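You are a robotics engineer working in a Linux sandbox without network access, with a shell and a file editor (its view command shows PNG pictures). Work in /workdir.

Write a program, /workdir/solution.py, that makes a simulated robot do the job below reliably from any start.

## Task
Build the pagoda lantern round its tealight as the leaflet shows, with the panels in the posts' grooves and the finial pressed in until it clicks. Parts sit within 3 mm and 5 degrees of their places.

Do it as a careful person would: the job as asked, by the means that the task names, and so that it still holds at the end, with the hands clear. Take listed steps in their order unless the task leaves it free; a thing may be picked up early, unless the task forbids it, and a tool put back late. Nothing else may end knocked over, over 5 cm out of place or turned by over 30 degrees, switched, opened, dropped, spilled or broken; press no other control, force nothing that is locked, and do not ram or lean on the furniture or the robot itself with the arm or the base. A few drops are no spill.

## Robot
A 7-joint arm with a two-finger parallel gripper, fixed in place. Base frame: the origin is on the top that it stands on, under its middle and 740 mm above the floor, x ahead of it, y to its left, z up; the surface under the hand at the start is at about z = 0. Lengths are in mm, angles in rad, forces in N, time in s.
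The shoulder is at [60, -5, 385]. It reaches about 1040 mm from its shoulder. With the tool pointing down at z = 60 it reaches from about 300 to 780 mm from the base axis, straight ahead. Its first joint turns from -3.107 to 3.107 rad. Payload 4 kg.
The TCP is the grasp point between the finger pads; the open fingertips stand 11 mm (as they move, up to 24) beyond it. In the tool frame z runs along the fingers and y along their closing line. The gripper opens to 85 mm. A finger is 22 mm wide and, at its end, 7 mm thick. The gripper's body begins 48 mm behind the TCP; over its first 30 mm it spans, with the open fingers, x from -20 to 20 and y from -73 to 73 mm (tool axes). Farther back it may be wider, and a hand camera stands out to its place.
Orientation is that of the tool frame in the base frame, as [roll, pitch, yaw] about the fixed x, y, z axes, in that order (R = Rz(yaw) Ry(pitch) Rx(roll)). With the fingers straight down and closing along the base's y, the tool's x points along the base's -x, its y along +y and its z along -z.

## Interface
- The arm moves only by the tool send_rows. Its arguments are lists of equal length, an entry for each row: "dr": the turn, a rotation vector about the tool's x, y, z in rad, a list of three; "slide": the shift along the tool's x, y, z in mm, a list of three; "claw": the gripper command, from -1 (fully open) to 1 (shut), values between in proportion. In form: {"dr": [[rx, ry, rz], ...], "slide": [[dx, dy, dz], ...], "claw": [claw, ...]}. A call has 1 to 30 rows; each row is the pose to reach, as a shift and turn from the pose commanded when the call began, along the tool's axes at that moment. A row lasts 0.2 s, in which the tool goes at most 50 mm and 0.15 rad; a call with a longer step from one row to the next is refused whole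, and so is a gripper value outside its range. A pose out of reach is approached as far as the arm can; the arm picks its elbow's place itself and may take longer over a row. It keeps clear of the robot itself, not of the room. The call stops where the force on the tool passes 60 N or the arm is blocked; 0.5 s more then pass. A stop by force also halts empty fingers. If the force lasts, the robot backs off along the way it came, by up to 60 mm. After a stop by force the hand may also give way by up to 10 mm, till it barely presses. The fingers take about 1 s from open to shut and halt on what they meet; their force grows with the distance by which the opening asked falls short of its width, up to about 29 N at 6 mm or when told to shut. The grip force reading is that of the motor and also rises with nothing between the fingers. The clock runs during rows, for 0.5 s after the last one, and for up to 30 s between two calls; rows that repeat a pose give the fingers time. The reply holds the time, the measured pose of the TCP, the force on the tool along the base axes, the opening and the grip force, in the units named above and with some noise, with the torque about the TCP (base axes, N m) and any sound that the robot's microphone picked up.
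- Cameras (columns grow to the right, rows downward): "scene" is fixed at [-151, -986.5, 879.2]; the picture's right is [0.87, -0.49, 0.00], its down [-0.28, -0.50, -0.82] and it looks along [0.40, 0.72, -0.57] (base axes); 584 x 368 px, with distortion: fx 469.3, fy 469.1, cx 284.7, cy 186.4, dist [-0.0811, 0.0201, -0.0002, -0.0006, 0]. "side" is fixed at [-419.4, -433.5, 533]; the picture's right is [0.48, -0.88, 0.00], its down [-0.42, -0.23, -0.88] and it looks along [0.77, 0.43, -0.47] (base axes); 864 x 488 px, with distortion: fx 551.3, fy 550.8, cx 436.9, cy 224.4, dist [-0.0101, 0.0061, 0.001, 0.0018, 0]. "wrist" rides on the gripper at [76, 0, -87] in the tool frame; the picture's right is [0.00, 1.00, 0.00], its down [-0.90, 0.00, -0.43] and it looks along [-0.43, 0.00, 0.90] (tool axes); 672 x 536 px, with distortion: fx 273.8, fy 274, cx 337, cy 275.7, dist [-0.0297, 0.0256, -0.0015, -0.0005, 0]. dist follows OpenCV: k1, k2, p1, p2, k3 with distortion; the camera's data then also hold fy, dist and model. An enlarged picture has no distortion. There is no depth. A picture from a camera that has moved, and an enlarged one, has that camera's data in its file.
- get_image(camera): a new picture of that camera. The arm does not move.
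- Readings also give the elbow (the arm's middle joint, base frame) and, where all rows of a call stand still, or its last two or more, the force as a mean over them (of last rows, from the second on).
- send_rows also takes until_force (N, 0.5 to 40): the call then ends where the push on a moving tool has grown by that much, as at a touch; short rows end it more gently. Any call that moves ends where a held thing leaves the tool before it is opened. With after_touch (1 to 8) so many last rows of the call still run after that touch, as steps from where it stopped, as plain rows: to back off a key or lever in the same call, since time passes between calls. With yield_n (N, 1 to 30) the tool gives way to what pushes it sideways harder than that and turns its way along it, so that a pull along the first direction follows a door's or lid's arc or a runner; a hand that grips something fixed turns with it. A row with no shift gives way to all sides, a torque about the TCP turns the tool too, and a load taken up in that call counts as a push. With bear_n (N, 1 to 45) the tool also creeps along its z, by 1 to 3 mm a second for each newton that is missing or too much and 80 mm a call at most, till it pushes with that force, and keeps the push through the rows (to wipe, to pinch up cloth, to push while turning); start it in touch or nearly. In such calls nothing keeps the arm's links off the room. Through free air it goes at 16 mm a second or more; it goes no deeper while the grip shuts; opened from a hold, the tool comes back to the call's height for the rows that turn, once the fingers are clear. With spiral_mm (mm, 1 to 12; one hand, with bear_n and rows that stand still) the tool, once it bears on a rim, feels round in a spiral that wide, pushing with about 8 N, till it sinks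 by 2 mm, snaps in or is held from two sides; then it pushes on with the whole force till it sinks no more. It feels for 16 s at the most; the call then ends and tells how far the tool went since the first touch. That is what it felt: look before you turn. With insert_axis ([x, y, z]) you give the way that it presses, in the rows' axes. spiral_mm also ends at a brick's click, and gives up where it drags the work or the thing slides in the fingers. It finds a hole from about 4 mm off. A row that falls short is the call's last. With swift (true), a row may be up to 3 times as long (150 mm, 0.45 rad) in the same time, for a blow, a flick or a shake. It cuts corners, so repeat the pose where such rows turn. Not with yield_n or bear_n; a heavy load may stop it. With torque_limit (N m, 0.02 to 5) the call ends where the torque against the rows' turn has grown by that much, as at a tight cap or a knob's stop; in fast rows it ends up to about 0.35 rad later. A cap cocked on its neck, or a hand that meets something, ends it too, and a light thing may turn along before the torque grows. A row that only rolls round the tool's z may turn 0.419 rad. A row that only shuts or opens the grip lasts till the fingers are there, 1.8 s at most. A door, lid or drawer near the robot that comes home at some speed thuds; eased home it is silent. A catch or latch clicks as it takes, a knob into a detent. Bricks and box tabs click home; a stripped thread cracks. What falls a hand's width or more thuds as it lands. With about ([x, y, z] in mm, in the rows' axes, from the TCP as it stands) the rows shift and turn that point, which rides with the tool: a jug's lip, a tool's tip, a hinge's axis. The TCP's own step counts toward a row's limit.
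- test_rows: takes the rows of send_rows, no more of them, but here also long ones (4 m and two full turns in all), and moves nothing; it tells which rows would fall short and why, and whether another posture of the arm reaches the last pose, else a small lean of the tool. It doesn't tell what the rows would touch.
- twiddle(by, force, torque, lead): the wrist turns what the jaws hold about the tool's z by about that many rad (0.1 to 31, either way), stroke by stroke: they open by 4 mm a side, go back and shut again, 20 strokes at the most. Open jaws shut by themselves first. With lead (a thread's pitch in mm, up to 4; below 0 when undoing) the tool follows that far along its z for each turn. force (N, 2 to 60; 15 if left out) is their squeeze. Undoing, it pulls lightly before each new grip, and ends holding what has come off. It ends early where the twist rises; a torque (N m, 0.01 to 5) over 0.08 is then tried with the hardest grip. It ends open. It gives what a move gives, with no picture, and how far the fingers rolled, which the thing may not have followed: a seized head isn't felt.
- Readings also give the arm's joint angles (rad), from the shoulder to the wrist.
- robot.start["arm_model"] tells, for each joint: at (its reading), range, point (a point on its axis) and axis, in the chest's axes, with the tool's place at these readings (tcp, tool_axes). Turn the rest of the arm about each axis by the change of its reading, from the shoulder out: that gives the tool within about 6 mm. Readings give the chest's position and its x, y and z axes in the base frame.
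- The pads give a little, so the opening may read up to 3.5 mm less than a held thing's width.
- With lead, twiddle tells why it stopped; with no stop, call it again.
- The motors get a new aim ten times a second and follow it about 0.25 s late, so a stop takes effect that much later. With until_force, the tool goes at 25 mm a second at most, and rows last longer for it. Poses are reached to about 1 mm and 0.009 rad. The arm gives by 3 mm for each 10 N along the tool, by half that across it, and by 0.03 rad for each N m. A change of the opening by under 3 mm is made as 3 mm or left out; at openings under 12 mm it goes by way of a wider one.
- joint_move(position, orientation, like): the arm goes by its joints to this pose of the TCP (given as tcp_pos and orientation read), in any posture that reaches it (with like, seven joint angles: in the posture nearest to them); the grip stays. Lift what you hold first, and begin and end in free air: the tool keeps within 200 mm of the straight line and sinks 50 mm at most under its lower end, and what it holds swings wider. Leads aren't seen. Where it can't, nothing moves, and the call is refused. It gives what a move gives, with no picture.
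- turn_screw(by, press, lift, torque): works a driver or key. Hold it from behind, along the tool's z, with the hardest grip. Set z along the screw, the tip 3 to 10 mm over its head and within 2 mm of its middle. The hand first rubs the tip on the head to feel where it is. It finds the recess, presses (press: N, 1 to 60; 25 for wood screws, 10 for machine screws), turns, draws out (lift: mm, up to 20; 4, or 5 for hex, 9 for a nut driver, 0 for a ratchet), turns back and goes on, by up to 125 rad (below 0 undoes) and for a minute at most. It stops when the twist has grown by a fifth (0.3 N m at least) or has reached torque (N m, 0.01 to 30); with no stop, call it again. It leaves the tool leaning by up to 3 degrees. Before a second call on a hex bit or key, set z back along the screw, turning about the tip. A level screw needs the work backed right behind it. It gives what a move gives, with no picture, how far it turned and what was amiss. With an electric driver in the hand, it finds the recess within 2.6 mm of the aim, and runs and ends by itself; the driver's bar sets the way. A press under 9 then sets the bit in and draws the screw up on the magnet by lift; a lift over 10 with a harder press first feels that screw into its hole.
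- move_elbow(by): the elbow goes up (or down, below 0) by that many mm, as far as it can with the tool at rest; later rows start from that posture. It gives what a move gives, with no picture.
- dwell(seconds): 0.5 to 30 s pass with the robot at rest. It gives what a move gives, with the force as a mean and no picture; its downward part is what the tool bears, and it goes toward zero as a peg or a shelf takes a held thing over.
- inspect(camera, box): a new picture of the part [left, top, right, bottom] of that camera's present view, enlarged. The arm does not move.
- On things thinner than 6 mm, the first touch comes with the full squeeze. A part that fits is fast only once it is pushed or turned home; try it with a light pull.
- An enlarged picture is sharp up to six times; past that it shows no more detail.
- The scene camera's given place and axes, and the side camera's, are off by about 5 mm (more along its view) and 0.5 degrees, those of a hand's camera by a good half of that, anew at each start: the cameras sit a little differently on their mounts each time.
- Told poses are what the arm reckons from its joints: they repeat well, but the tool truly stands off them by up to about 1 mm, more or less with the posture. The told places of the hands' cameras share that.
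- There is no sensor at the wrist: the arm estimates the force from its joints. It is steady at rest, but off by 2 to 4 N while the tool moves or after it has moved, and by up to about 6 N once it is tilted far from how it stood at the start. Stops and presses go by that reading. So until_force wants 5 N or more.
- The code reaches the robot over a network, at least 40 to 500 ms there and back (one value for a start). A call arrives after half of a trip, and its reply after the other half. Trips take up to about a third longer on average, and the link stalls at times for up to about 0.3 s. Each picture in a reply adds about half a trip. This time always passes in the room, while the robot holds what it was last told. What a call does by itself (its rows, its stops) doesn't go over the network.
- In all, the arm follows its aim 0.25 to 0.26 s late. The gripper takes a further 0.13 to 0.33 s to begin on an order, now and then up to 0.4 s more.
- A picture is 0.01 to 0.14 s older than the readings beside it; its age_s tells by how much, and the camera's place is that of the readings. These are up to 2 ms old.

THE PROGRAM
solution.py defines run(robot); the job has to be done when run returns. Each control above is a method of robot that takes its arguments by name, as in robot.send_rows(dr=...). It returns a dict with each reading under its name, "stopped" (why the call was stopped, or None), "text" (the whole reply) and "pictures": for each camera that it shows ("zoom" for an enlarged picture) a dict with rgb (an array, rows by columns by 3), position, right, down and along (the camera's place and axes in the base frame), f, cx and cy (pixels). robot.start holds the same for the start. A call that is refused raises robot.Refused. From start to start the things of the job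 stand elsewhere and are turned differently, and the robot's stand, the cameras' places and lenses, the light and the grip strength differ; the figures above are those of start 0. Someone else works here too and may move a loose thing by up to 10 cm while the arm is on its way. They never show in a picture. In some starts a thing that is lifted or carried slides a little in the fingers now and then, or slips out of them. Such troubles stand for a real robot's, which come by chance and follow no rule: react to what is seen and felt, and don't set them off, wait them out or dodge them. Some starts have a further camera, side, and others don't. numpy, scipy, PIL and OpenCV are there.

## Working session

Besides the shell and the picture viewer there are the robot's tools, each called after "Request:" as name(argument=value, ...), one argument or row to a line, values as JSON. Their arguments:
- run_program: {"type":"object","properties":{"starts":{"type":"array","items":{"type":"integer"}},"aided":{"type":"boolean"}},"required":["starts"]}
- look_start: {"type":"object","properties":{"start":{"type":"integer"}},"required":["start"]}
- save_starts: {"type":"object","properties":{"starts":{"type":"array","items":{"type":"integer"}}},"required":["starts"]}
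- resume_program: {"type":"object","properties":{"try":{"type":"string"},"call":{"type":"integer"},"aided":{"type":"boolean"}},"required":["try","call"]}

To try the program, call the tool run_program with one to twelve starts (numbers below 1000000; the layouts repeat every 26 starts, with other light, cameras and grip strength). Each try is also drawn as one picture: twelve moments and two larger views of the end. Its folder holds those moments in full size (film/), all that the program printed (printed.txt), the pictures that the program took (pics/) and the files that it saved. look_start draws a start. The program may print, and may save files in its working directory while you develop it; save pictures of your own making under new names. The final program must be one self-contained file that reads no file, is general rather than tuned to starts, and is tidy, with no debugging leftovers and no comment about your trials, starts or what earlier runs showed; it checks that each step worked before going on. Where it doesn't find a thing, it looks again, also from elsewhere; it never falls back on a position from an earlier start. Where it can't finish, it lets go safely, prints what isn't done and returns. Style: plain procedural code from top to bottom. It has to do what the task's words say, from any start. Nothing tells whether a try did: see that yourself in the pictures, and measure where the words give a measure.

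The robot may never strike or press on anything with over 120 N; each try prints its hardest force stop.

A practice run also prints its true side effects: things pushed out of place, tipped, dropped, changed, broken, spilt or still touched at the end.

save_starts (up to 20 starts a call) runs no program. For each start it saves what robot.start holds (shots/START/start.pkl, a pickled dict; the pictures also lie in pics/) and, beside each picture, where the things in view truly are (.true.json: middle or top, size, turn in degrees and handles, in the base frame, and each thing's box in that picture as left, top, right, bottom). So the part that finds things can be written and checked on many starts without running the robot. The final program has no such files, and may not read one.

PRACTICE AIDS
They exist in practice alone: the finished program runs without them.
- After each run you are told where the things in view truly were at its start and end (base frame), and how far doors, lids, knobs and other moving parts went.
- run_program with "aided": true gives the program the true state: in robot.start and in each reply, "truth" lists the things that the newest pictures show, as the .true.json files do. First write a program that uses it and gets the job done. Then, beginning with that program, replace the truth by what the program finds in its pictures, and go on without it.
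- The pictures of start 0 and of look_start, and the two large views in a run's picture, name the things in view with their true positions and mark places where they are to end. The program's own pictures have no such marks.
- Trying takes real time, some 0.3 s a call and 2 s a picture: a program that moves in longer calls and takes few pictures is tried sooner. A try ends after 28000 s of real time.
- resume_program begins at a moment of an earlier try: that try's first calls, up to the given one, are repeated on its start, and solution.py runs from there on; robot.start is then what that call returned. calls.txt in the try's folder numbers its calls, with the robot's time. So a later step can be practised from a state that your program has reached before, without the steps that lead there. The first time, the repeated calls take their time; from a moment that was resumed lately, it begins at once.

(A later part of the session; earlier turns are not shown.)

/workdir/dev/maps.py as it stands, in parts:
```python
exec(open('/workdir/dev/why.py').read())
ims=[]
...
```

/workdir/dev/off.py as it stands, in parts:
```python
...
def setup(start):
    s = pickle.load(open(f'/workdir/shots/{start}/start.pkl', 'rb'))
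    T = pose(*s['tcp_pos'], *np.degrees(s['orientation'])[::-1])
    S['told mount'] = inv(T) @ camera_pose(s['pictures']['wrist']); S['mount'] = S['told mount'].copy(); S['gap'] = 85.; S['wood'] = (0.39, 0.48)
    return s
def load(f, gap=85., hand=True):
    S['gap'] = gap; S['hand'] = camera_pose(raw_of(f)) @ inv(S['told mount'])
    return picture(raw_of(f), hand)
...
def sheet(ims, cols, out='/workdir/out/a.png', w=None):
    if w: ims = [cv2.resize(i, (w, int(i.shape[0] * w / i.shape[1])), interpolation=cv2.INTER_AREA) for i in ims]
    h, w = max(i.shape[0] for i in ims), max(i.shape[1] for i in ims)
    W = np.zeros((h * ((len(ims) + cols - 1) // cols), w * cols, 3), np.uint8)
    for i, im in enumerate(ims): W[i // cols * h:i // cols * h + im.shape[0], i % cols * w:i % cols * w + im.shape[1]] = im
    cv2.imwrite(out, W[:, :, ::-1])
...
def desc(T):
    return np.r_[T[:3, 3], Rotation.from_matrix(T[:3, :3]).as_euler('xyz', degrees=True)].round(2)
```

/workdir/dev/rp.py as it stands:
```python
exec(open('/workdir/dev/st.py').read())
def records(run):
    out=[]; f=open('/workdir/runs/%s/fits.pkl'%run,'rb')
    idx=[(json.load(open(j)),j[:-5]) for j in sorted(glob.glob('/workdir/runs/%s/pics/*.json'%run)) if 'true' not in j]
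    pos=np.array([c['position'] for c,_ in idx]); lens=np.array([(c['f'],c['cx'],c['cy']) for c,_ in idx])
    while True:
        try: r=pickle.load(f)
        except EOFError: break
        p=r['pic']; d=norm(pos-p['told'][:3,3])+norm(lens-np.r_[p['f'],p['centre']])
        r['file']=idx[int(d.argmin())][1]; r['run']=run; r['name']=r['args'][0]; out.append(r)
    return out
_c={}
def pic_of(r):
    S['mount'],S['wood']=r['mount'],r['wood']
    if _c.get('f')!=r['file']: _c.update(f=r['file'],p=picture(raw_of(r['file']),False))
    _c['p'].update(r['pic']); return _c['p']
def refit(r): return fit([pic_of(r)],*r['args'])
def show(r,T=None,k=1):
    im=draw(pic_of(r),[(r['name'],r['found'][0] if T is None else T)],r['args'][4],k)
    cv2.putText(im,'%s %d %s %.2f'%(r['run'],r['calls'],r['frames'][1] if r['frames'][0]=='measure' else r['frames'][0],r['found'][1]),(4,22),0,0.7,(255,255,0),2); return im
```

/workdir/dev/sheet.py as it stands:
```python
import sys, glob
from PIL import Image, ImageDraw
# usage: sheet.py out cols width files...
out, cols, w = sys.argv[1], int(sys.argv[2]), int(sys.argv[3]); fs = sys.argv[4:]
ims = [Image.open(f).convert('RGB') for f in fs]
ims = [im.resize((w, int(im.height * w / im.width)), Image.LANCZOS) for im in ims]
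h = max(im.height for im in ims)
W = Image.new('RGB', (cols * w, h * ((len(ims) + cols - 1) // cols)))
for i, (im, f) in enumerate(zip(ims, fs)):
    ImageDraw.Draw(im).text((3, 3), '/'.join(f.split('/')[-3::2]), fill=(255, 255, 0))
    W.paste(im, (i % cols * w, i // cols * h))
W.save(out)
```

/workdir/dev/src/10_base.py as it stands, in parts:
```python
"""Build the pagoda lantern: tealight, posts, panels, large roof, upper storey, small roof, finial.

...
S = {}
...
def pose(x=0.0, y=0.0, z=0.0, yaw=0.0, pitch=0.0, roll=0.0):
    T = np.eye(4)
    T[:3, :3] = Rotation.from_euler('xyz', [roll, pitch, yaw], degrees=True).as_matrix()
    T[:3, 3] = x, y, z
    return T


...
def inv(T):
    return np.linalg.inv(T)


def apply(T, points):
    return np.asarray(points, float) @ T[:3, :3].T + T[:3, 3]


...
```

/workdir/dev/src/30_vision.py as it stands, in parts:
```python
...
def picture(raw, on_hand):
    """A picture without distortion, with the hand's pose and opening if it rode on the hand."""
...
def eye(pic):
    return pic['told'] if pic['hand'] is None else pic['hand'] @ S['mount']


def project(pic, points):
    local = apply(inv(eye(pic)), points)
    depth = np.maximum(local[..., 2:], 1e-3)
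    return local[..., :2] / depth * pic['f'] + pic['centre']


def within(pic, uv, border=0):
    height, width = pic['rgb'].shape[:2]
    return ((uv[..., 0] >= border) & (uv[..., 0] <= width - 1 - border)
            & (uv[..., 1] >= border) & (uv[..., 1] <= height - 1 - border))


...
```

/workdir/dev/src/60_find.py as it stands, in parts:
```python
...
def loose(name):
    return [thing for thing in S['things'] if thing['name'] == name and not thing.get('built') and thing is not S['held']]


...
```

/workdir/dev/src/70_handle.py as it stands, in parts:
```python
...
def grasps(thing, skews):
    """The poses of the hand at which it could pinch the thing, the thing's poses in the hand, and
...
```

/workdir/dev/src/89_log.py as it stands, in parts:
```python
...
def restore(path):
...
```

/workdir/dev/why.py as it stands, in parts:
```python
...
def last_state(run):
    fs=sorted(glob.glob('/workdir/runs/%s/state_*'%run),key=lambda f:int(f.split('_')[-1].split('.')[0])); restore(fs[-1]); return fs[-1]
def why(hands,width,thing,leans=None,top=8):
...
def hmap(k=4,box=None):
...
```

View /workdir/runs/028_start5/film.png

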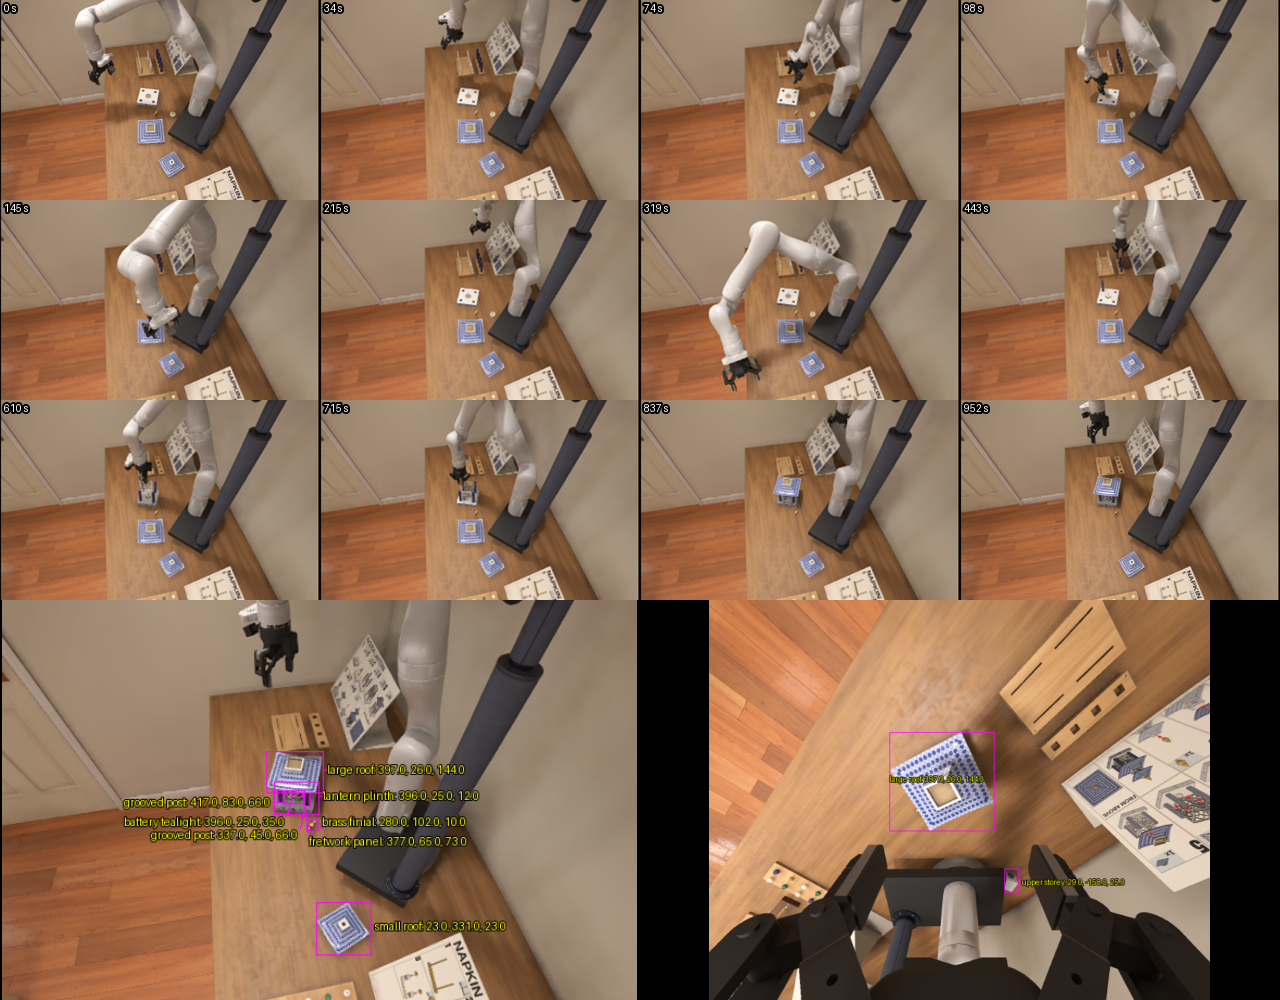

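```bash
cd /workdir; cat dev/off.py; cat > dev/t11.py <<'E'
exec(open('/workdir/dev/why.py').read())
ims=[]
for run,T in (('028_start5',pose(29,-158,0,66)),('028_start23',pose(-4,308,0,73)),('027_start12',None),('027_start11',None)):
    print(last_state(run))
    th=loose('upper storey')
    if not th: th=[dict(name='upper storey',pose=T)]; S['things']+=th
    th=th[0]; print(desc(th['pose']))
    hands,grips,cost=grasps(th,(0,))
    why(hands,42,th,top=7)
    im=hmap(3); cv2.putText(im,run,(3,14),0,0.5,(255,255,255)); ims.append(im)
sheet(ims,2)
E
python3 dev/t11.py
```

```text
# offline helpers
import json, pickle, glob, os, sys, time
for f in sorted(glob.glob('/workdir/dev/src/[0-8]*.py')): exec(compile(open(f).read(), f, 'exec'))
np.set_printoptions(suppress=True, linewidth=170, precision=2)
def raw_of(f):
    c = json.load(open(f + '.json')); c['rgb'] = cv2.imread(f + '.png')[:, :, ::-1]; return c
def setup(start):
    s = pickle.load(open(f'/workdir/shots/{start}/start.pkl', 'rb'))
    T = pose(*s['tcp_pos'], *np.degrees(s['orientation'])[::-1])
    S['told mount'] = inv(T) @ camera_pose(s['pictures']['wrist']); S['mount'] = S['told mount'].copy(); S['gap'] = 85.; S['wood'] = (0.39, 0.48)
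    return s
def load(f, gap=85., hand=True):
    S['gap'] = gap; S['hand'] = camera_pose(raw_of(f)) @ inv(S['told mount'])
    return picture(raw_of(f), hand)
def draw(pic, items, others=(), k=1):
    im = cv2.resize(pic['rgb'].astype(np.uint8), None, fx=k, fy=k, interpolation=cv2.INTER_CUBIC)
    for name, T in items:
        p, uv, n, col = contour(pic, MODELS[name], T, others)
        if not len(p): continue
        off, st = edge_offsets(pic, uv, n, 2)
        for u, o, s in zip(uv, off, st):
            cv2.circle(im, tuple(((u + 0.5) * k * 8 - 4).astype(int)), 9, (0, 255, 0) if abs(o) < 1 and s > 5 else (255, 0, 0), -1, cv2.LINE_AA, 3)
    return im
def sheet(ims, cols, out='/workdir/out/a.png', w=None):
    if w: ims = [cv2.resize(i, (w, int(i.shape[0] * w / i.shape[1])), interpolation=cv2.INTER_AREA) for i in ims]
    h, w = max(i.shape[0] for i in ims), max(i.shape[1] for i in ims)
    W = np.zeros((h * ((len(ims) + cols - 1) // cols), w * cols, 3), np.uint8)
    for i, im in enumerate(ims): W[i // cols * h:i // cols * h + im.shape[0], i % cols * w:i % cols * w + im.shape[1]] = im
    cv2.imwrite(out, W[:, :, ::-1])
def log(*a): print(*a)
def desc(T):
    return np.r_[T[:3, 3], Rotation.from_matrix(T[:3, :3]).as_euler('xyz', degrees=True)].round(2)
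/workdir/runs/028_start5/state_11_311.pkl.gz
[  29. -158.    0.    0.    0.   66.]
[-98. 163.  44. -56.  16.  74.] None reach 66 fingers -31.4 body -34.1 nomap -29.5
[ -98.  163.   44.  -56.   16. -106.] None reach -24 fingers -31.4 body -34.1 nomap -29.5
[ -98.  163.   45.  -50.   14. -106.] None reach -22 fingers -17.0 body -31.1 nomap -31.1
[-98. 163.  45. -50.  14.  74.] None reach 54 fingers -17.0 body -31.1 nomap -31.1
[-100.  162.   48.  -21.    5. -104.] None reach -33 fingers -16.9 body -30.4 nomap -30.4
[-100.  162.   48.  -21.    5.   76.] None reach -33 fingers -16.9 body -30.4 nomap -30.4
[ -98.  163.   46.  -44.   12. -106.] None reach -21 fingers -17.1 body -32.8 nomap -32.8
/workdir/runs/028_start23/state_11_283.pkl.gz
[ -4.23 307.98   0.71  -0.01  -0.    72.86]
[ 101.  312.   48.   30.  -16. -118.] None reach 26 fingers 29.8 body -2.6 nomap -2.6
[101. 312.  48.  30. -16.  62.] None reach 10 fingers 29.8 body -2.6 nomap -2.6
[ 101.  313.   49.   19.  -10. -118.] None reach 15 fingers 30.6 body -3.5 nomap -3.5
[101. 313.  49.  19. -10.  62.] None reach 10 fingers 30.6 body -3.5 nomap -3.5
[101. 313.  50.  14.  -8.  62.] None reach -3 fingers 31.2 body -3.6 nomap -3.6
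[ 101.  313.   50.   14.   -8. -118.] None reach -3 fingers 31.2 body -3.6 nomap -3.6
[101. 312.  49.  25. -13.  62.] None reach 10 fingers 30.2 body -3.8 nomap -3.8
/workdir/runs/027_start12/state_11_287.pkl.gz
[140.86 155.11   0.66  -0.     0.01   5.73]
[ 61. 178.  49.  23.  16. -55.] None reach 15 fingers -0.2 body 10.4 nomap 10.4
[ 61. 178.  48.  28.  19. -55.] None reach 28 fingers -0.4 body 8.2 nomap 8.2
[ 61. 177.  49.  18.  12. -56.] None reach 7 fingers 0.2 body 6.5 nomap 6.5
[ 61. 179.  47.  33.  23. -55.] None reach 42 fingers -0.4 body -10.0 nomap -10.0
[ 61. 177.  49.  18.  12. 124.] None reach -19 fingers 0.2 body 6.5 nomap 6.5
[ 62. 177.  49.  13.   9. -56.] None reach -20 fingers 0.8 body 2.6 nomap 2.6
[ 62. 177.  49.  13.   9. 124.] None reach -20 fingers 0.8 body 2.6 nomap 2.6
/workdir/runs/027_start11/state_5_298.pkl.gz
[158.79 106.96   1.59  -0.    -0.01   3.17]
[ 45. 151.  48.  27.  30. -42.] None reach 39 fingers 18.8 body 37.4 nomap 37.4
[ 45. 151.  47.  31.  34. -42.] None reach 53 fingers 18.9 body 30.5 nomap 30.5
[ 46. 150.  49.  23.  25. -42.] None reach 24 fingers 18.8 body 33.7 nomap 33.7
[ 45. 152.  47.  35.  39. -42.] None reach 66 fingers 19.1 body 20.0 nomap 20.0
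[ 46. 149.  50.  19.  21. -43.] None reach 10 fingers 18.9 body 30.0 nomap 30.0
[ 45. 153.  46.  39.  43. -42.] None reach 79 fingers 19.4 body 4.6 nomap 4.6
[ 46. 149.  50.  15.  16. -43.] None reach -8 fingers 19.2 body 26.1 nomap 26.1
```

View /workdir/out/a.png

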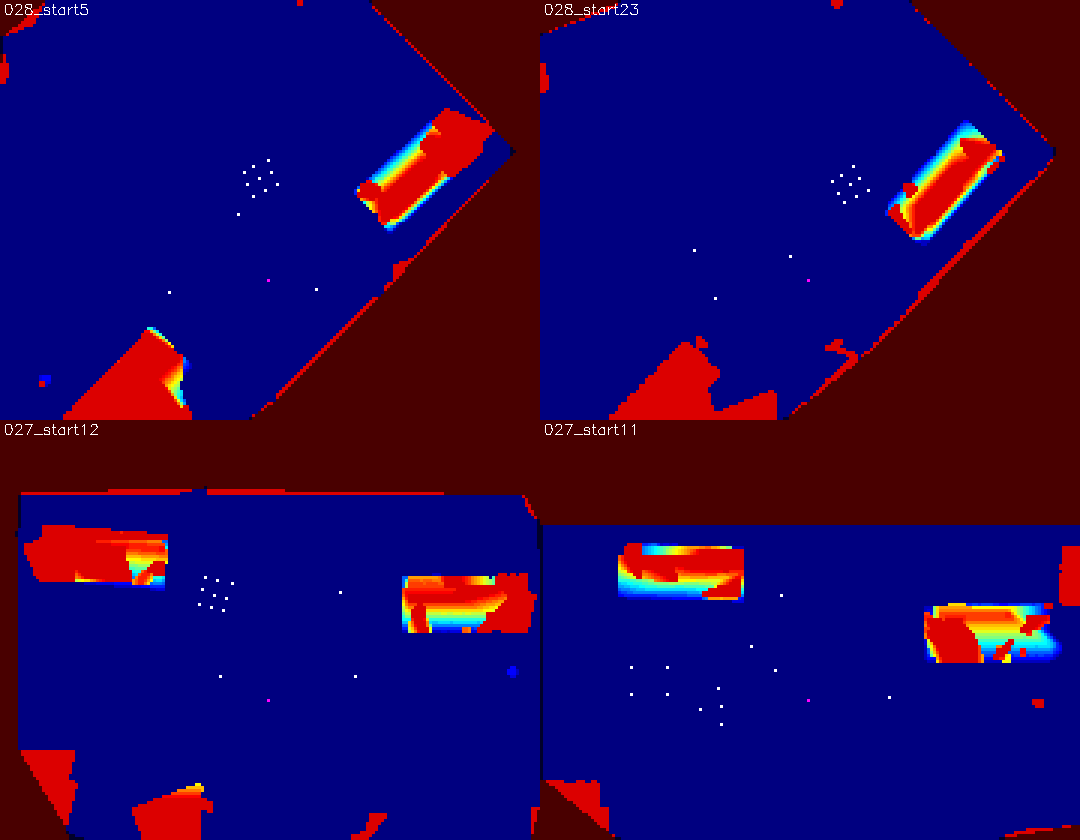

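```bash
cd /workdir; python3 dev/sheet.py out/b.png 2 700 runs/028_start5/pics/000_s*.png runs/028_start23/pics/000_s*.png; ls runs/028_start5/pics/*.png | tail -n 22 | xargs -n1 basename | tr '\n' ' '
```

```text
329_zoom.png 336_zoom.png 344_zoom.png 348_zoom.png 355_zoom.png 362_zoom.png 367_wrist.png 369_wrist.png 373_wrist.png 376_wrist.png 380_wrist.png 382_wrist.png 384_wrist.png 386_wrist.png 388_wrist.png 395_wrist.png 396_zoom.png 403_wrist.png 404_zoom.png 406_wrist.png 407_zoom.png 413_wrist.png 
```

View /workdir/out/b.png

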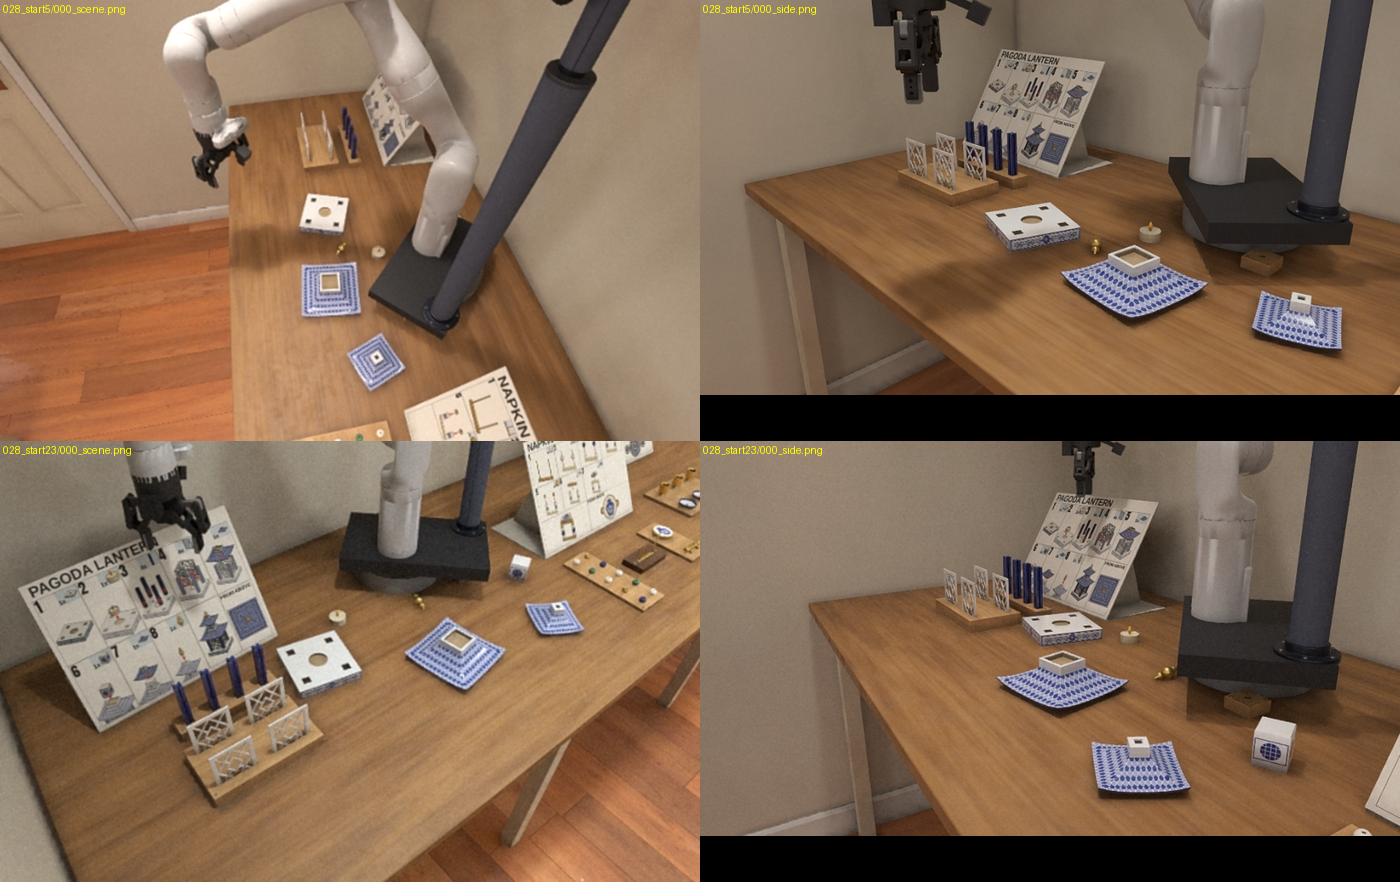

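```bash
cd /workdir; cat > dev/t12.py <<'E'
exec(open('/workdir/dev/why.py').read())
def ring(c,r,z): a=np.linspace(0,2*np.pi,60); return np.c_[c[0]+r*np.cos(a),c[1]+r*np.sin(a),0*a+z]
def lines():
    L=[]
    for z in (68,101): L.append(np.array([(-76,-134,z),(120,-134,z),(120,220,z),(-76,220,z),(-76,-134,z)],float))
    c=(-35,180)
    for z in (101,110): L.append(ring(c,42,z))
    for z in range(200,1100,100): L.append(ring(c,30,z))
    for z in (0,68): L.append(ring((0,0),108,z))
    return L
def over(p,k=1.5):
    im=cv2.resize(np.clip(p['rgb']*1.3+15,0,255).astype(np.uint8),None,fx=k,fy=k,interpolation=cv2.INTER_CUBIC)
    for l in lines():
        if (apply(inv(eye(p)),l)[:,2]>20).all(): cv2.polylines(im,[np.rint((project(p,l)+0.5)*k*8-4).astype(np.int32)],False,(255,255,0),1,cv2.LINE_AA,3)
    return im
if __name__=='__main__':
    ims=[]
    for run in ('028_start23','028_start20'):
        setup(int(run.split('start')[1])); restore(glob.glob('/workdir/runs/%s/state_1_*'%run)[0])
        fs=sorted(glob.glob('runs/%s/pics/*_wrist.png'%run))[2:4]
        ims+=[over(load(f[:-4])) for f in fs]
    sheet(ims,2,w=800)
E
python3 dev/t12.py
```

```text
(no output)
```

View /workdir/out/a.png

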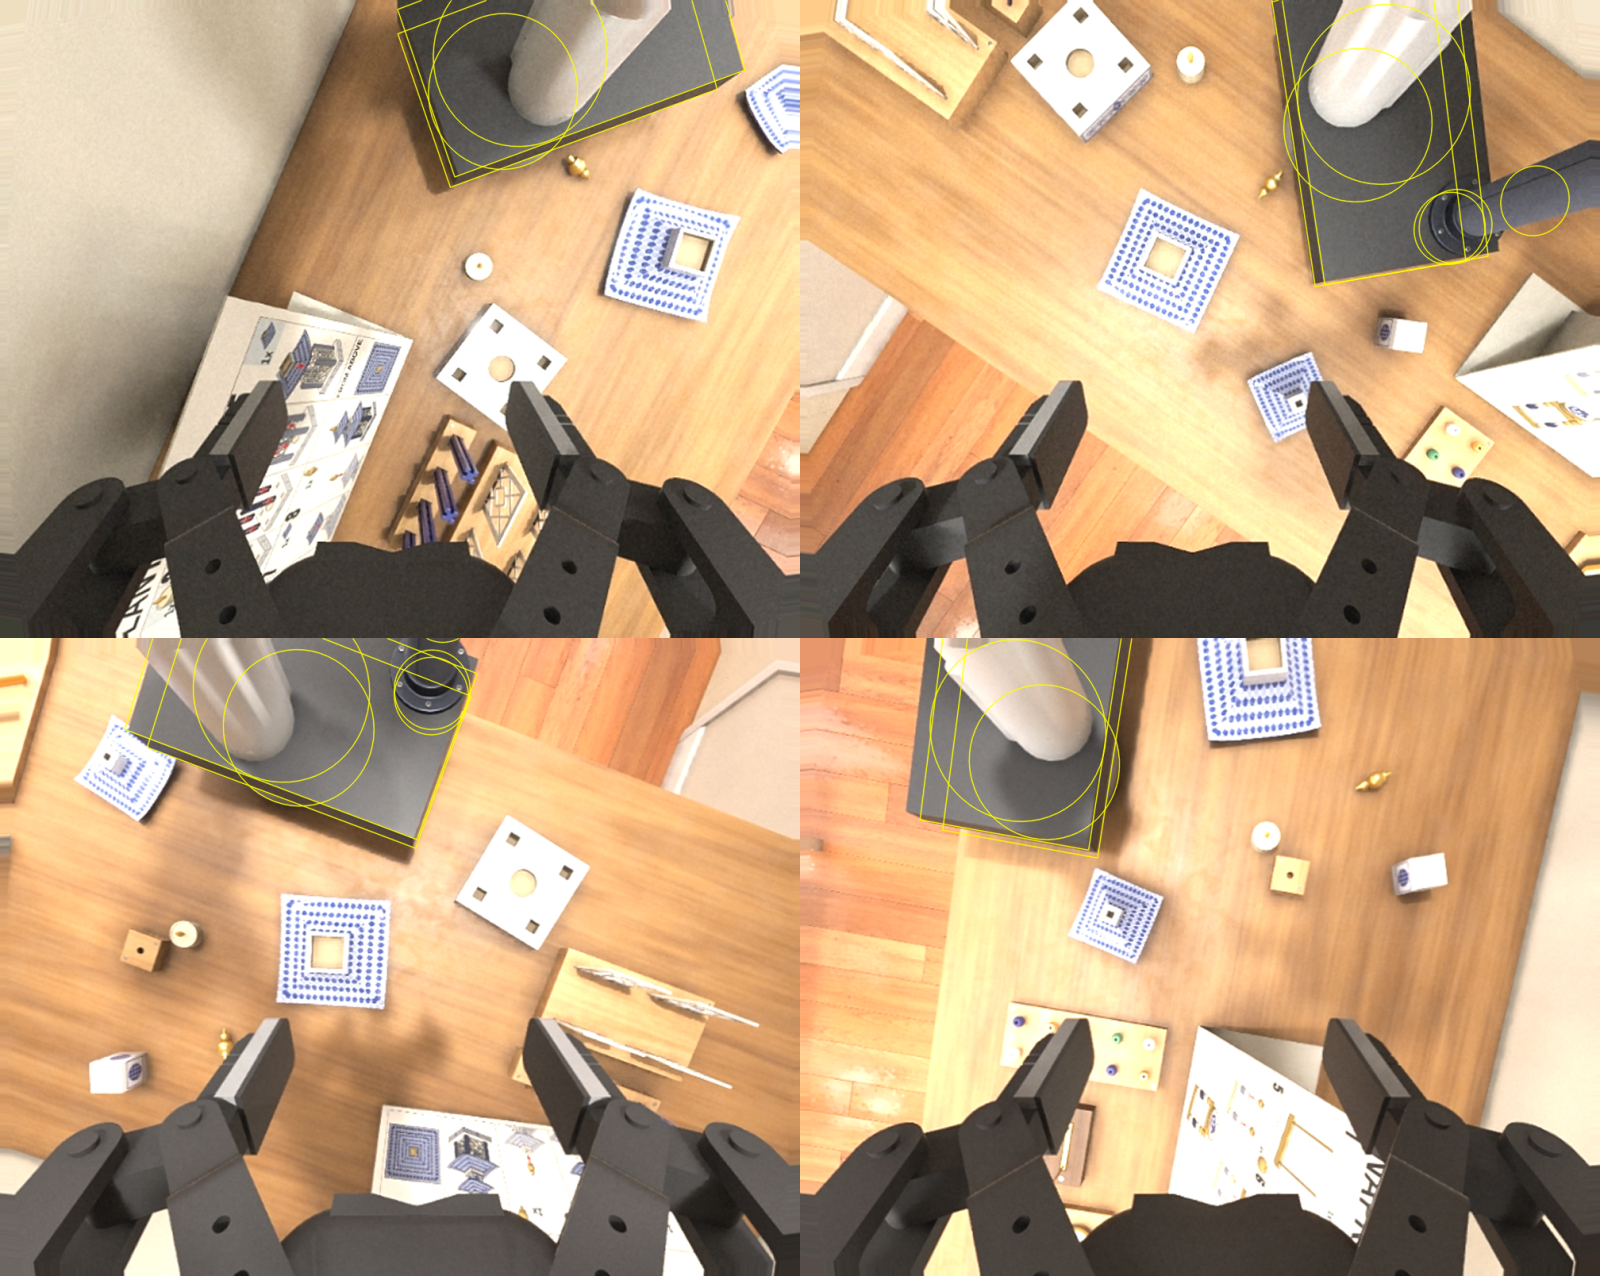

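```bash
cd /workdir; sed -i 's/c=(-35,180)/c=(-50,180)/; s/ring(c,30,z)/ring(c,28,z)/' dev/t12.py; cat > dev/t13.py <<'E'
__name__='x'
exec(open('/workdir/dev/t12.py').read())
c=[]
for st in range(26):
    s=setup(st)
    for n,raw in s['pictures'].items():
        if n=='wrist': continue
        p=picture(raw,False)
        z=np.arange(100,1400,20.); pts=np.c_[0*z-50,0*z+180,z]
        ok=within(p,project(p,pts),10)&(apply(inv(eye(p)),pts)[:,2]>100)
        if ok.any(): c.append((z[ok].max(),st,n))
c.sort(reverse=True); print(c[:8])
ims=[]
for _,st,n in c[:4]:
    s=setup(st); ims.append(over(picture(s['pictures'][n],False),1.2))
sheet(ims,2,w=700)
E
python3 dev/t13.py
```

```text
[(np.float64(1000.0), 19, 'side'), (np.float64(880.0), 9, 'side'), (np.float64(800.0), 1, 'scene'), (np.float64(760.0), 5, 'scene'), (np.float64(680.0), 24, 'side'), (np.float64(680.0), 19, 'scene'), (np.float64(680.0), 7, 'scene'), (np.float64(640.0), 15, 'scene')]
```

View /workdir/out/a.png

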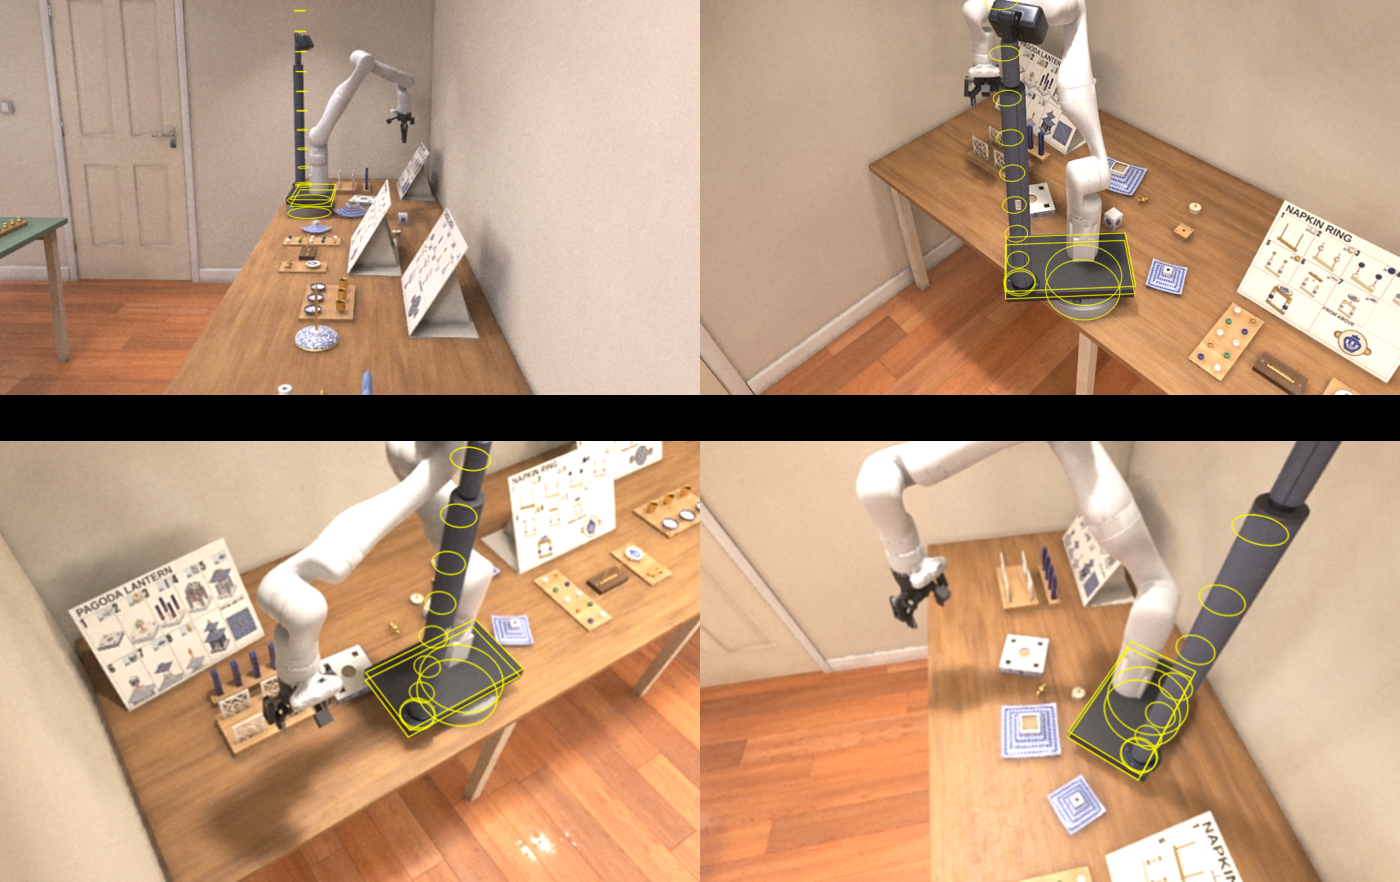

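```bash
cd /workdir; python3 - <<'E'
import re,numpy as np
for run in ('028_start20','027_start11'):
    print(run); last=None; n=0
    for l in open('runs/%s/joints.txt'%run):
        m=re.findall(r'\[([^\]]*)\]',l); p=np.array(m[0].split(),float); q=np.array(m[1].split(),float)
        if q[0]>1.3 and (last is None or np.abs(q-last).max()>0.25) and n<22:
            print(l.split()[0],l.split()[1],p,q,'bearing %.2f'%np.arctan2(p[1],p[0]-60)); last=q; n+=1
E
grep -h "REPLY" runs/024_start1/log.txt | cut -c1-420 | head; sed -n '195,240p' runs/028_start19/log.txt >/dev/null; grep -n -B12 -m1 "MISSED" runs/028_start19/log.txt | cut -c1-200; grep -A22 -m1 "MISSED" runs/028_start19/log.txt | cut -c1-160
```

```text
028_start20
47 send_rows [ 91. 389. 341.] [ 1.32  0.27 -0.21  1.77  0.06  1.11  0.77] bearing 1.49
48 send_rows [ 92. 388. 147.] [ 1.36  0.6  -0.14  2.06  0.12  0.46  0.74] bearing 1.49
50 send_rows [111. 416. 341.] [ 1.45  0.32 -0.    1.68  0.    1.13  0.06] bearing 1.45
51 send_rows [119. 399. 342.] [ 1.4   0.29 -0.02  1.73  0.01  1.12 -0.5 ] bearing 1.42
57 send_rows [138. 400. 192.] [ 1.46  0.52  0.1   1.96 -0.06  0.65 -0.75] bearing 1.38
59 send_rows [224. 296. 220.] [ 1.73  0.54  0.58  2.    0.04  0.87 -1.65] bearing 1.06
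61 move_elbow [224. 296. 220.] [ 1.37  0.49  0.07  1.98  0.32  0.92 -1.96] bearing 1.06
62 send_rows [252. 217. 239.] [ 1.49  0.54  0.31  2.    0.32  1.08 -2.54] bearing 0.85
116 send_rows [101. 375. 187.] [ 1.74  0.51  0.4   2.06 -0.33  0.64 -0.52] bearing 1.46
119 send_rows [100. 374.  78.] [ 1.38  0.89  0.17  1.82 -0.5   0.82 -0.24] bearing 1.46
128 send_rows [215. 450. 174.] [ 1.39  0.68  0.23  1.72 -0.2   0.77  0.02] bearing 1.24
136 send_rows [149. 390. 266.] [ 1.42  0.38  0.1   1.87 -0.05  0.89  0.09] bearing 1.35
137 send_rows [150. 391. 157.] [ 1.41  0.59  0.09  2.   -0.1   0.55  0.14] bearing 1.34
180 send_rows [138. 511. 265.] [ 1.44  0.61  0.2   1.51 -0.33  1.05 -0.04] bearing 1.42
181 send_rows [ 84. 466. 265.] [ 1.59  0.51  0.35  1.72 -0.5   1.   -0.67] bearing 1.52
184 send_rows [ 51. 430. 265.] [ 1.53  0.44  0.2   1.83 -0.46  0.94 -1.25] bearing 1.59
185 send_rows [ 50. 429. 156.] [ 1.46  0.65  0.1   1.94 -0.59  0.64 -1.08] bearing 1.59
209 send_rows [ 66. 407. 264.] [ 1.35  0.39 -0.04  1.91 -0.28  0.84 -0.77] bearing 1.56
210 send_rows [ 34. 343. 265.] [ 1.39  0.28  0.    2.1  -0.4   0.8  -1.29] bearing 1.65
211 send_rows [ 34. 343. 155.] [ 1.31  0.55 -0.11  2.23 -0.57  0.42 -1.08] bearing 1.65
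247 move_elbow [180. 531. 255.] [ 1.36  0.69  0.04  1.36 -0.03  1.09  1.05] bearing 1.35
259 send_rows [154. 481. 174.] [ 1.48  0.7   0.16  1.67 -0.14  0.78  0.89] bearing 1.38
027_start11
41 send_rows [ 68. 313. 161.] [ 1.43  0.61  0.19  2.06 -0.49  0.82  2.06] bearing 1.55
42 send_rows [ 66. 323. 161.] [ 1.66  0.64  0.42  2.03 -0.55  0.88  1.33] bearing 1.55
44 send_rows [ 66. 334. 161.] [ 1.8   0.66  0.51  1.99 -0.52  0.9   0.48] bearing 1.55
46 move_elbow [ 66. 334. 162.] [ 1.61  0.62  0.24  1.99 -0.34  0.83  0.3 ] bearing 1.55
47 send_rows [ 65. 338. 132.] [ 1.68  0.7   0.31  1.98 -0.4   0.78  0.02] bearing 1.56
51 send_rows [ 77. 317. 161.] [ 1.74  0.55  0.49  2.19 -0.63  0.67 -0.44] bearing 1.52
54 send_rows [ 82. 279. 136.] [ 1.48  0.53  0.24  2.42 -0.98  0.36 -0.61] bearing 1.49
56 send_rows [ 85. 301. 135.] [ 1.49  0.58  0.24  2.26 -0.64  0.5  -0.46] bearing 1.49
95 send_rows [226. 233. 203.] [ 1.38  0.34 -0.05  2.48  1.08  0.51 -2.43] bearing 0.95
132 send_rows [ 90. 285. 266.] [ 1.31  0.24 -0.09  2.1  -0.07  0.92 -0.5 ] bearing 1.47
133 send_rows [ 90. 285. 157.] [ 1.34  0.51 -0.06  2.24 -0.09  0.52 -0.46] bearing 1.47
151 send_rows [174. 431. 265.] [ 1.31  0.55 -0.03  1.59  0.04  1.12 -0.43] bearing 1.31
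152 send_rows [109. 412. 264.] [ 1.46  0.41  0.07  1.84 -0.11  0.89 -1.03] bearing 1.45
153 send_rows [ 44. 378. 265.] [ 1.36  0.28 -0.12  2.08 -0.24  0.67 -1.74] bearing 1.61
184 send_rows [-19. 294. 154.] [ 1.31  0.78 -0.26  1.92 -0.22  0.96  2.64] bearing 1.83
[1 0 1] REPLY send_rows stopped in row 1: the arm was blocked (arm near the robot's body); the commanded pose is now the measured one {}
[49 100 8] REPLY send_rows None {'the forearm leant on something, up to 30 N': ''}
[366 785 40] REPLY send_rows None {'heard': 'snap'}
85-[186 380 29] plan panel cost 15.01 pick [ 80. 432. 105.  -1.   8.  10.] place [ 33. 318. 123.  -6.   6.  43.]
86-[189 386 30] take panel [214.63 422.17   7.54   0.09   0.27  89.72] moved [-1.    0.41  0.42] 0.99 true ([215.0, 424.0, 57.0], -90.0, 0, [8.0, 106.0])
87-[191 391 30] open 13.2
88-[193 394 30] gap 2.7 27.5 [ 0.48  0.2  -0.43]
89-[196 402 30] held panel [-6.5   0.03  6.3 ] [-0.1   3.54 -0.14] 0.79
90-[196 402 30] base plinth [281.96 183.32   0.11  -0.01   0.04  76.13] [ 0.3   0.36 -0.15] 0.9
91-[196 402 30]   post top [-44.62  44.53 123.43] 0.98
92-[196 402 30]   post top [ 43.86  44.34 123.76] 0.9
93-[196 402 30]   post top [ 43.61 -43.83 123.9 ] 0.77
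94-[196 402 31]   post top [-45.14 -44.01 123.61] 0.76
95-[198 406 31]   lined up [ 0.14 -0.6 ] [-0.07 -0.09  0.28]
96-[199 408 31]   lowered [ -0.67  -0.16 103.34] [-0.02 -0.03 -0.19] True [0.9, 1.3, 2.8]
97:[199 408 31] MISSED panel 103.34
[199 408 31] MISSED panel 103.34
[202 412 31] held panel [-0.21  0.01  0.07] [ 0.03 -0.    0.04] 0.8
[202 412 31] base plinth [282.05 183.48   0.03   0.     0.05  76.14] [ 0.18 -0.05 -0.09] 0.9
[202 412 31]   post top [-44.7   44.65 123.43] 0.99
[202 412 31]   post top [ 43.8   44.42 123.74] 0.89
[202 412 31]   post top [ 43.5  -43.74 123.89] 0.77
[202 412 31]   post top [-45.06 -44.01 123.61] 0.75
[204 416 31]   lined up [ 0.04 -0.1 ] [-0.12  0.03  0.33]
[205 418 31]   lowered [ -0.47  -0.06 103.4 ] [-0.08  0.09 -0.08] True [1.9, 0.0, 1.6]
[205 418 31] MISSED panel 103.4
[208 421 32] held panel [-0.13  0.01 -0.  ] [ 0.01  0.05 -0.  ] 0.8
[208 421 32] base plinth [281.94 183.46  -0.15   0.01   0.06  76.14] [-0.05  0.1  -0.18] 0.9
[208 421 32]   post top [-44.73  44.65 123.43] 1.0
[208 421 32]   post top [ 43.84  44.44 123.73] 0.88
[208 421 32]   post top [ 43.57 -43.78 123.88] 0.73
[208 421 32]   post top [-45.08 -44.1  123.6 ] 0.72
[210 426 32]   lined up [0.16 0.05] [-0.12 -0.03  0.21]
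[211 427 32]   lowered [ -1.46   0.01 103.58] [-0.14 -0.02  0.51] True [1.4, -1.6, 2.5]
[211 427 32] MISSED panel 103.58
[214 431 33] held panel [-0.09  0.02  0.32] [-0.    0.13  0.  ] 0.78
[214 431 33] base plinth [282.09 183.52  -0.28   0.02   0.09  76.18] [ 0.1  -0.13 -0.13] 0.91
[214 431 33]   post top [-44.71  44.72 123.43] 0.99
[214 431 33]   post top [ 43.76  44.54 123.72] 0.88
```

```bash
cd /workdir; grep -E "^\[(2[0-4][0-9]) " runs/028_start19/log.txt | grep -E "held|lowered|placed" | cut -c1-150; python3 dev/fv.py 028_start19 196,238 1.5; cat dev/fv.py
```

```text
[202 412 31] held panel [-0.21  0.01  0.07] [ 0.03 -0.    0.04] 0.8
[205 418 31]   lowered [ -0.47  -0.06 103.4 ] [-0.08  0.09 -0.08] True [1.9, 0.0, 1.6]
[208 421 32] held panel [-0.13  0.01 -0.  ] [ 0.01  0.05 -0.  ] 0.8
[211 427 32]   lowered [ -1.46   0.01 103.58] [-0.14 -0.02  0.51] True [1.4, -1.6, 2.5]
[214 431 33] held panel [-0.09  0.02  0.32] [-0.    0.13  0.  ] 0.78
[217 437 33]   lowered [  0.18  -0.52 103.73] [-0.2  -0.02  0.55] True [0.5, 0.3, 2.2]
[220 441 33] held panel [-0.12 -0.   -0.04] [ 0.05  0.01 -0.  ] 0.79
[223 447 34]   lowered [ -1.03  -0.2  103.46] [0.32 0.13 0.13] True [0.2, -0.6, 1.3]
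[226 450 34] held panel [ 0.2  -0.01 -1.15] [-0.1  -2.54 -0.01] 0.82
[229 456 35]   lowered [ -1.25   1.42 104.17] [-0.03 -0.03  0.12] True [1.3, -1.0, 1.3]
[232 460 35] held panel [-0.17  0.01  0.32] [0.06 0.76 0.02] 0.8
[235 466 36]   lowered [ -2.7   -0.35 103.97] [-0.23 -0.06  0.56] True [0.4, 1.0, 0.5]
[238 470 36] held panel [ 0.21 -0.05 -2.21] [-0.05 -3.56 -0.  ] 0.9
[242 482 36]   lowered [1.95 0.13 4.16] [ 0.05 -0.31  0.04] True [2.0, 2.3, 2.3]
[243 484 36]   lowered [1.86 0.27 4.16] [ 0.01 -0.29  0.17] True [1.6, 0.5, 2.1]
[246 488 36] placed panel [-0.07  0.08  0.32 -0.28 -0.1  -0.02] 0.99 true ([325.0, 173.0, 73.0], -104.0, 0, [24.0, 122.0])
196 [('panel', 0.65), ('panel', 0.79), ('plinth', 0.9), ('post', 0.98), ('post', 0.9), ('post', 0.77), ('post', 0.76)] 448.0 [ 27. 333. 253.  -6.   5.  49.]
238 [('panel', 0.9), ('plinth', 0.91), ('post', 1.0), ('post', 0.88), ('post', 0.74), ('post', 0.81)] 421.2 [ 26. 329. 248.  -8.   7.  50.]
# usage: fv.py run_start call [k] [x0 y0 x1 y1 as fractions] -> out/a.png with all fits of that call
import sys
exec(open('/workdir/dev/rp.py').read())
R=records(sys.argv[1]); ims=[]
k=float(sys.argv[3]) if len(sys.argv)>3 else 1
for c in map(int,sys.argv[2].split(',')):
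    rs=[r for r in R if r['calls']==c]
    p=pic_of(rs[0])
    print(c,[(r['name'],round(r['found'][1],2)) for r in rs],p['f'],polar(p['hand']).round())
    im=draw(p,[(r['name'],r['found'][0]) for r in rs],(),int(k))
    if len(sys.argv)>4:
        b=list(map(float,sys.argv[4:8])); h,w=im.shape[:2]; im=im[int(b[1]*h):int(b[3]*h),int(b[0]*w):int(b[2]*w)]
    ims.append(im)
from PIL import Image
h=min(i.shape[0] for i in ims)
Image.fromarray(np.hstack([i[:h] for i in ims])).save('/workdir/out/a.png')
```

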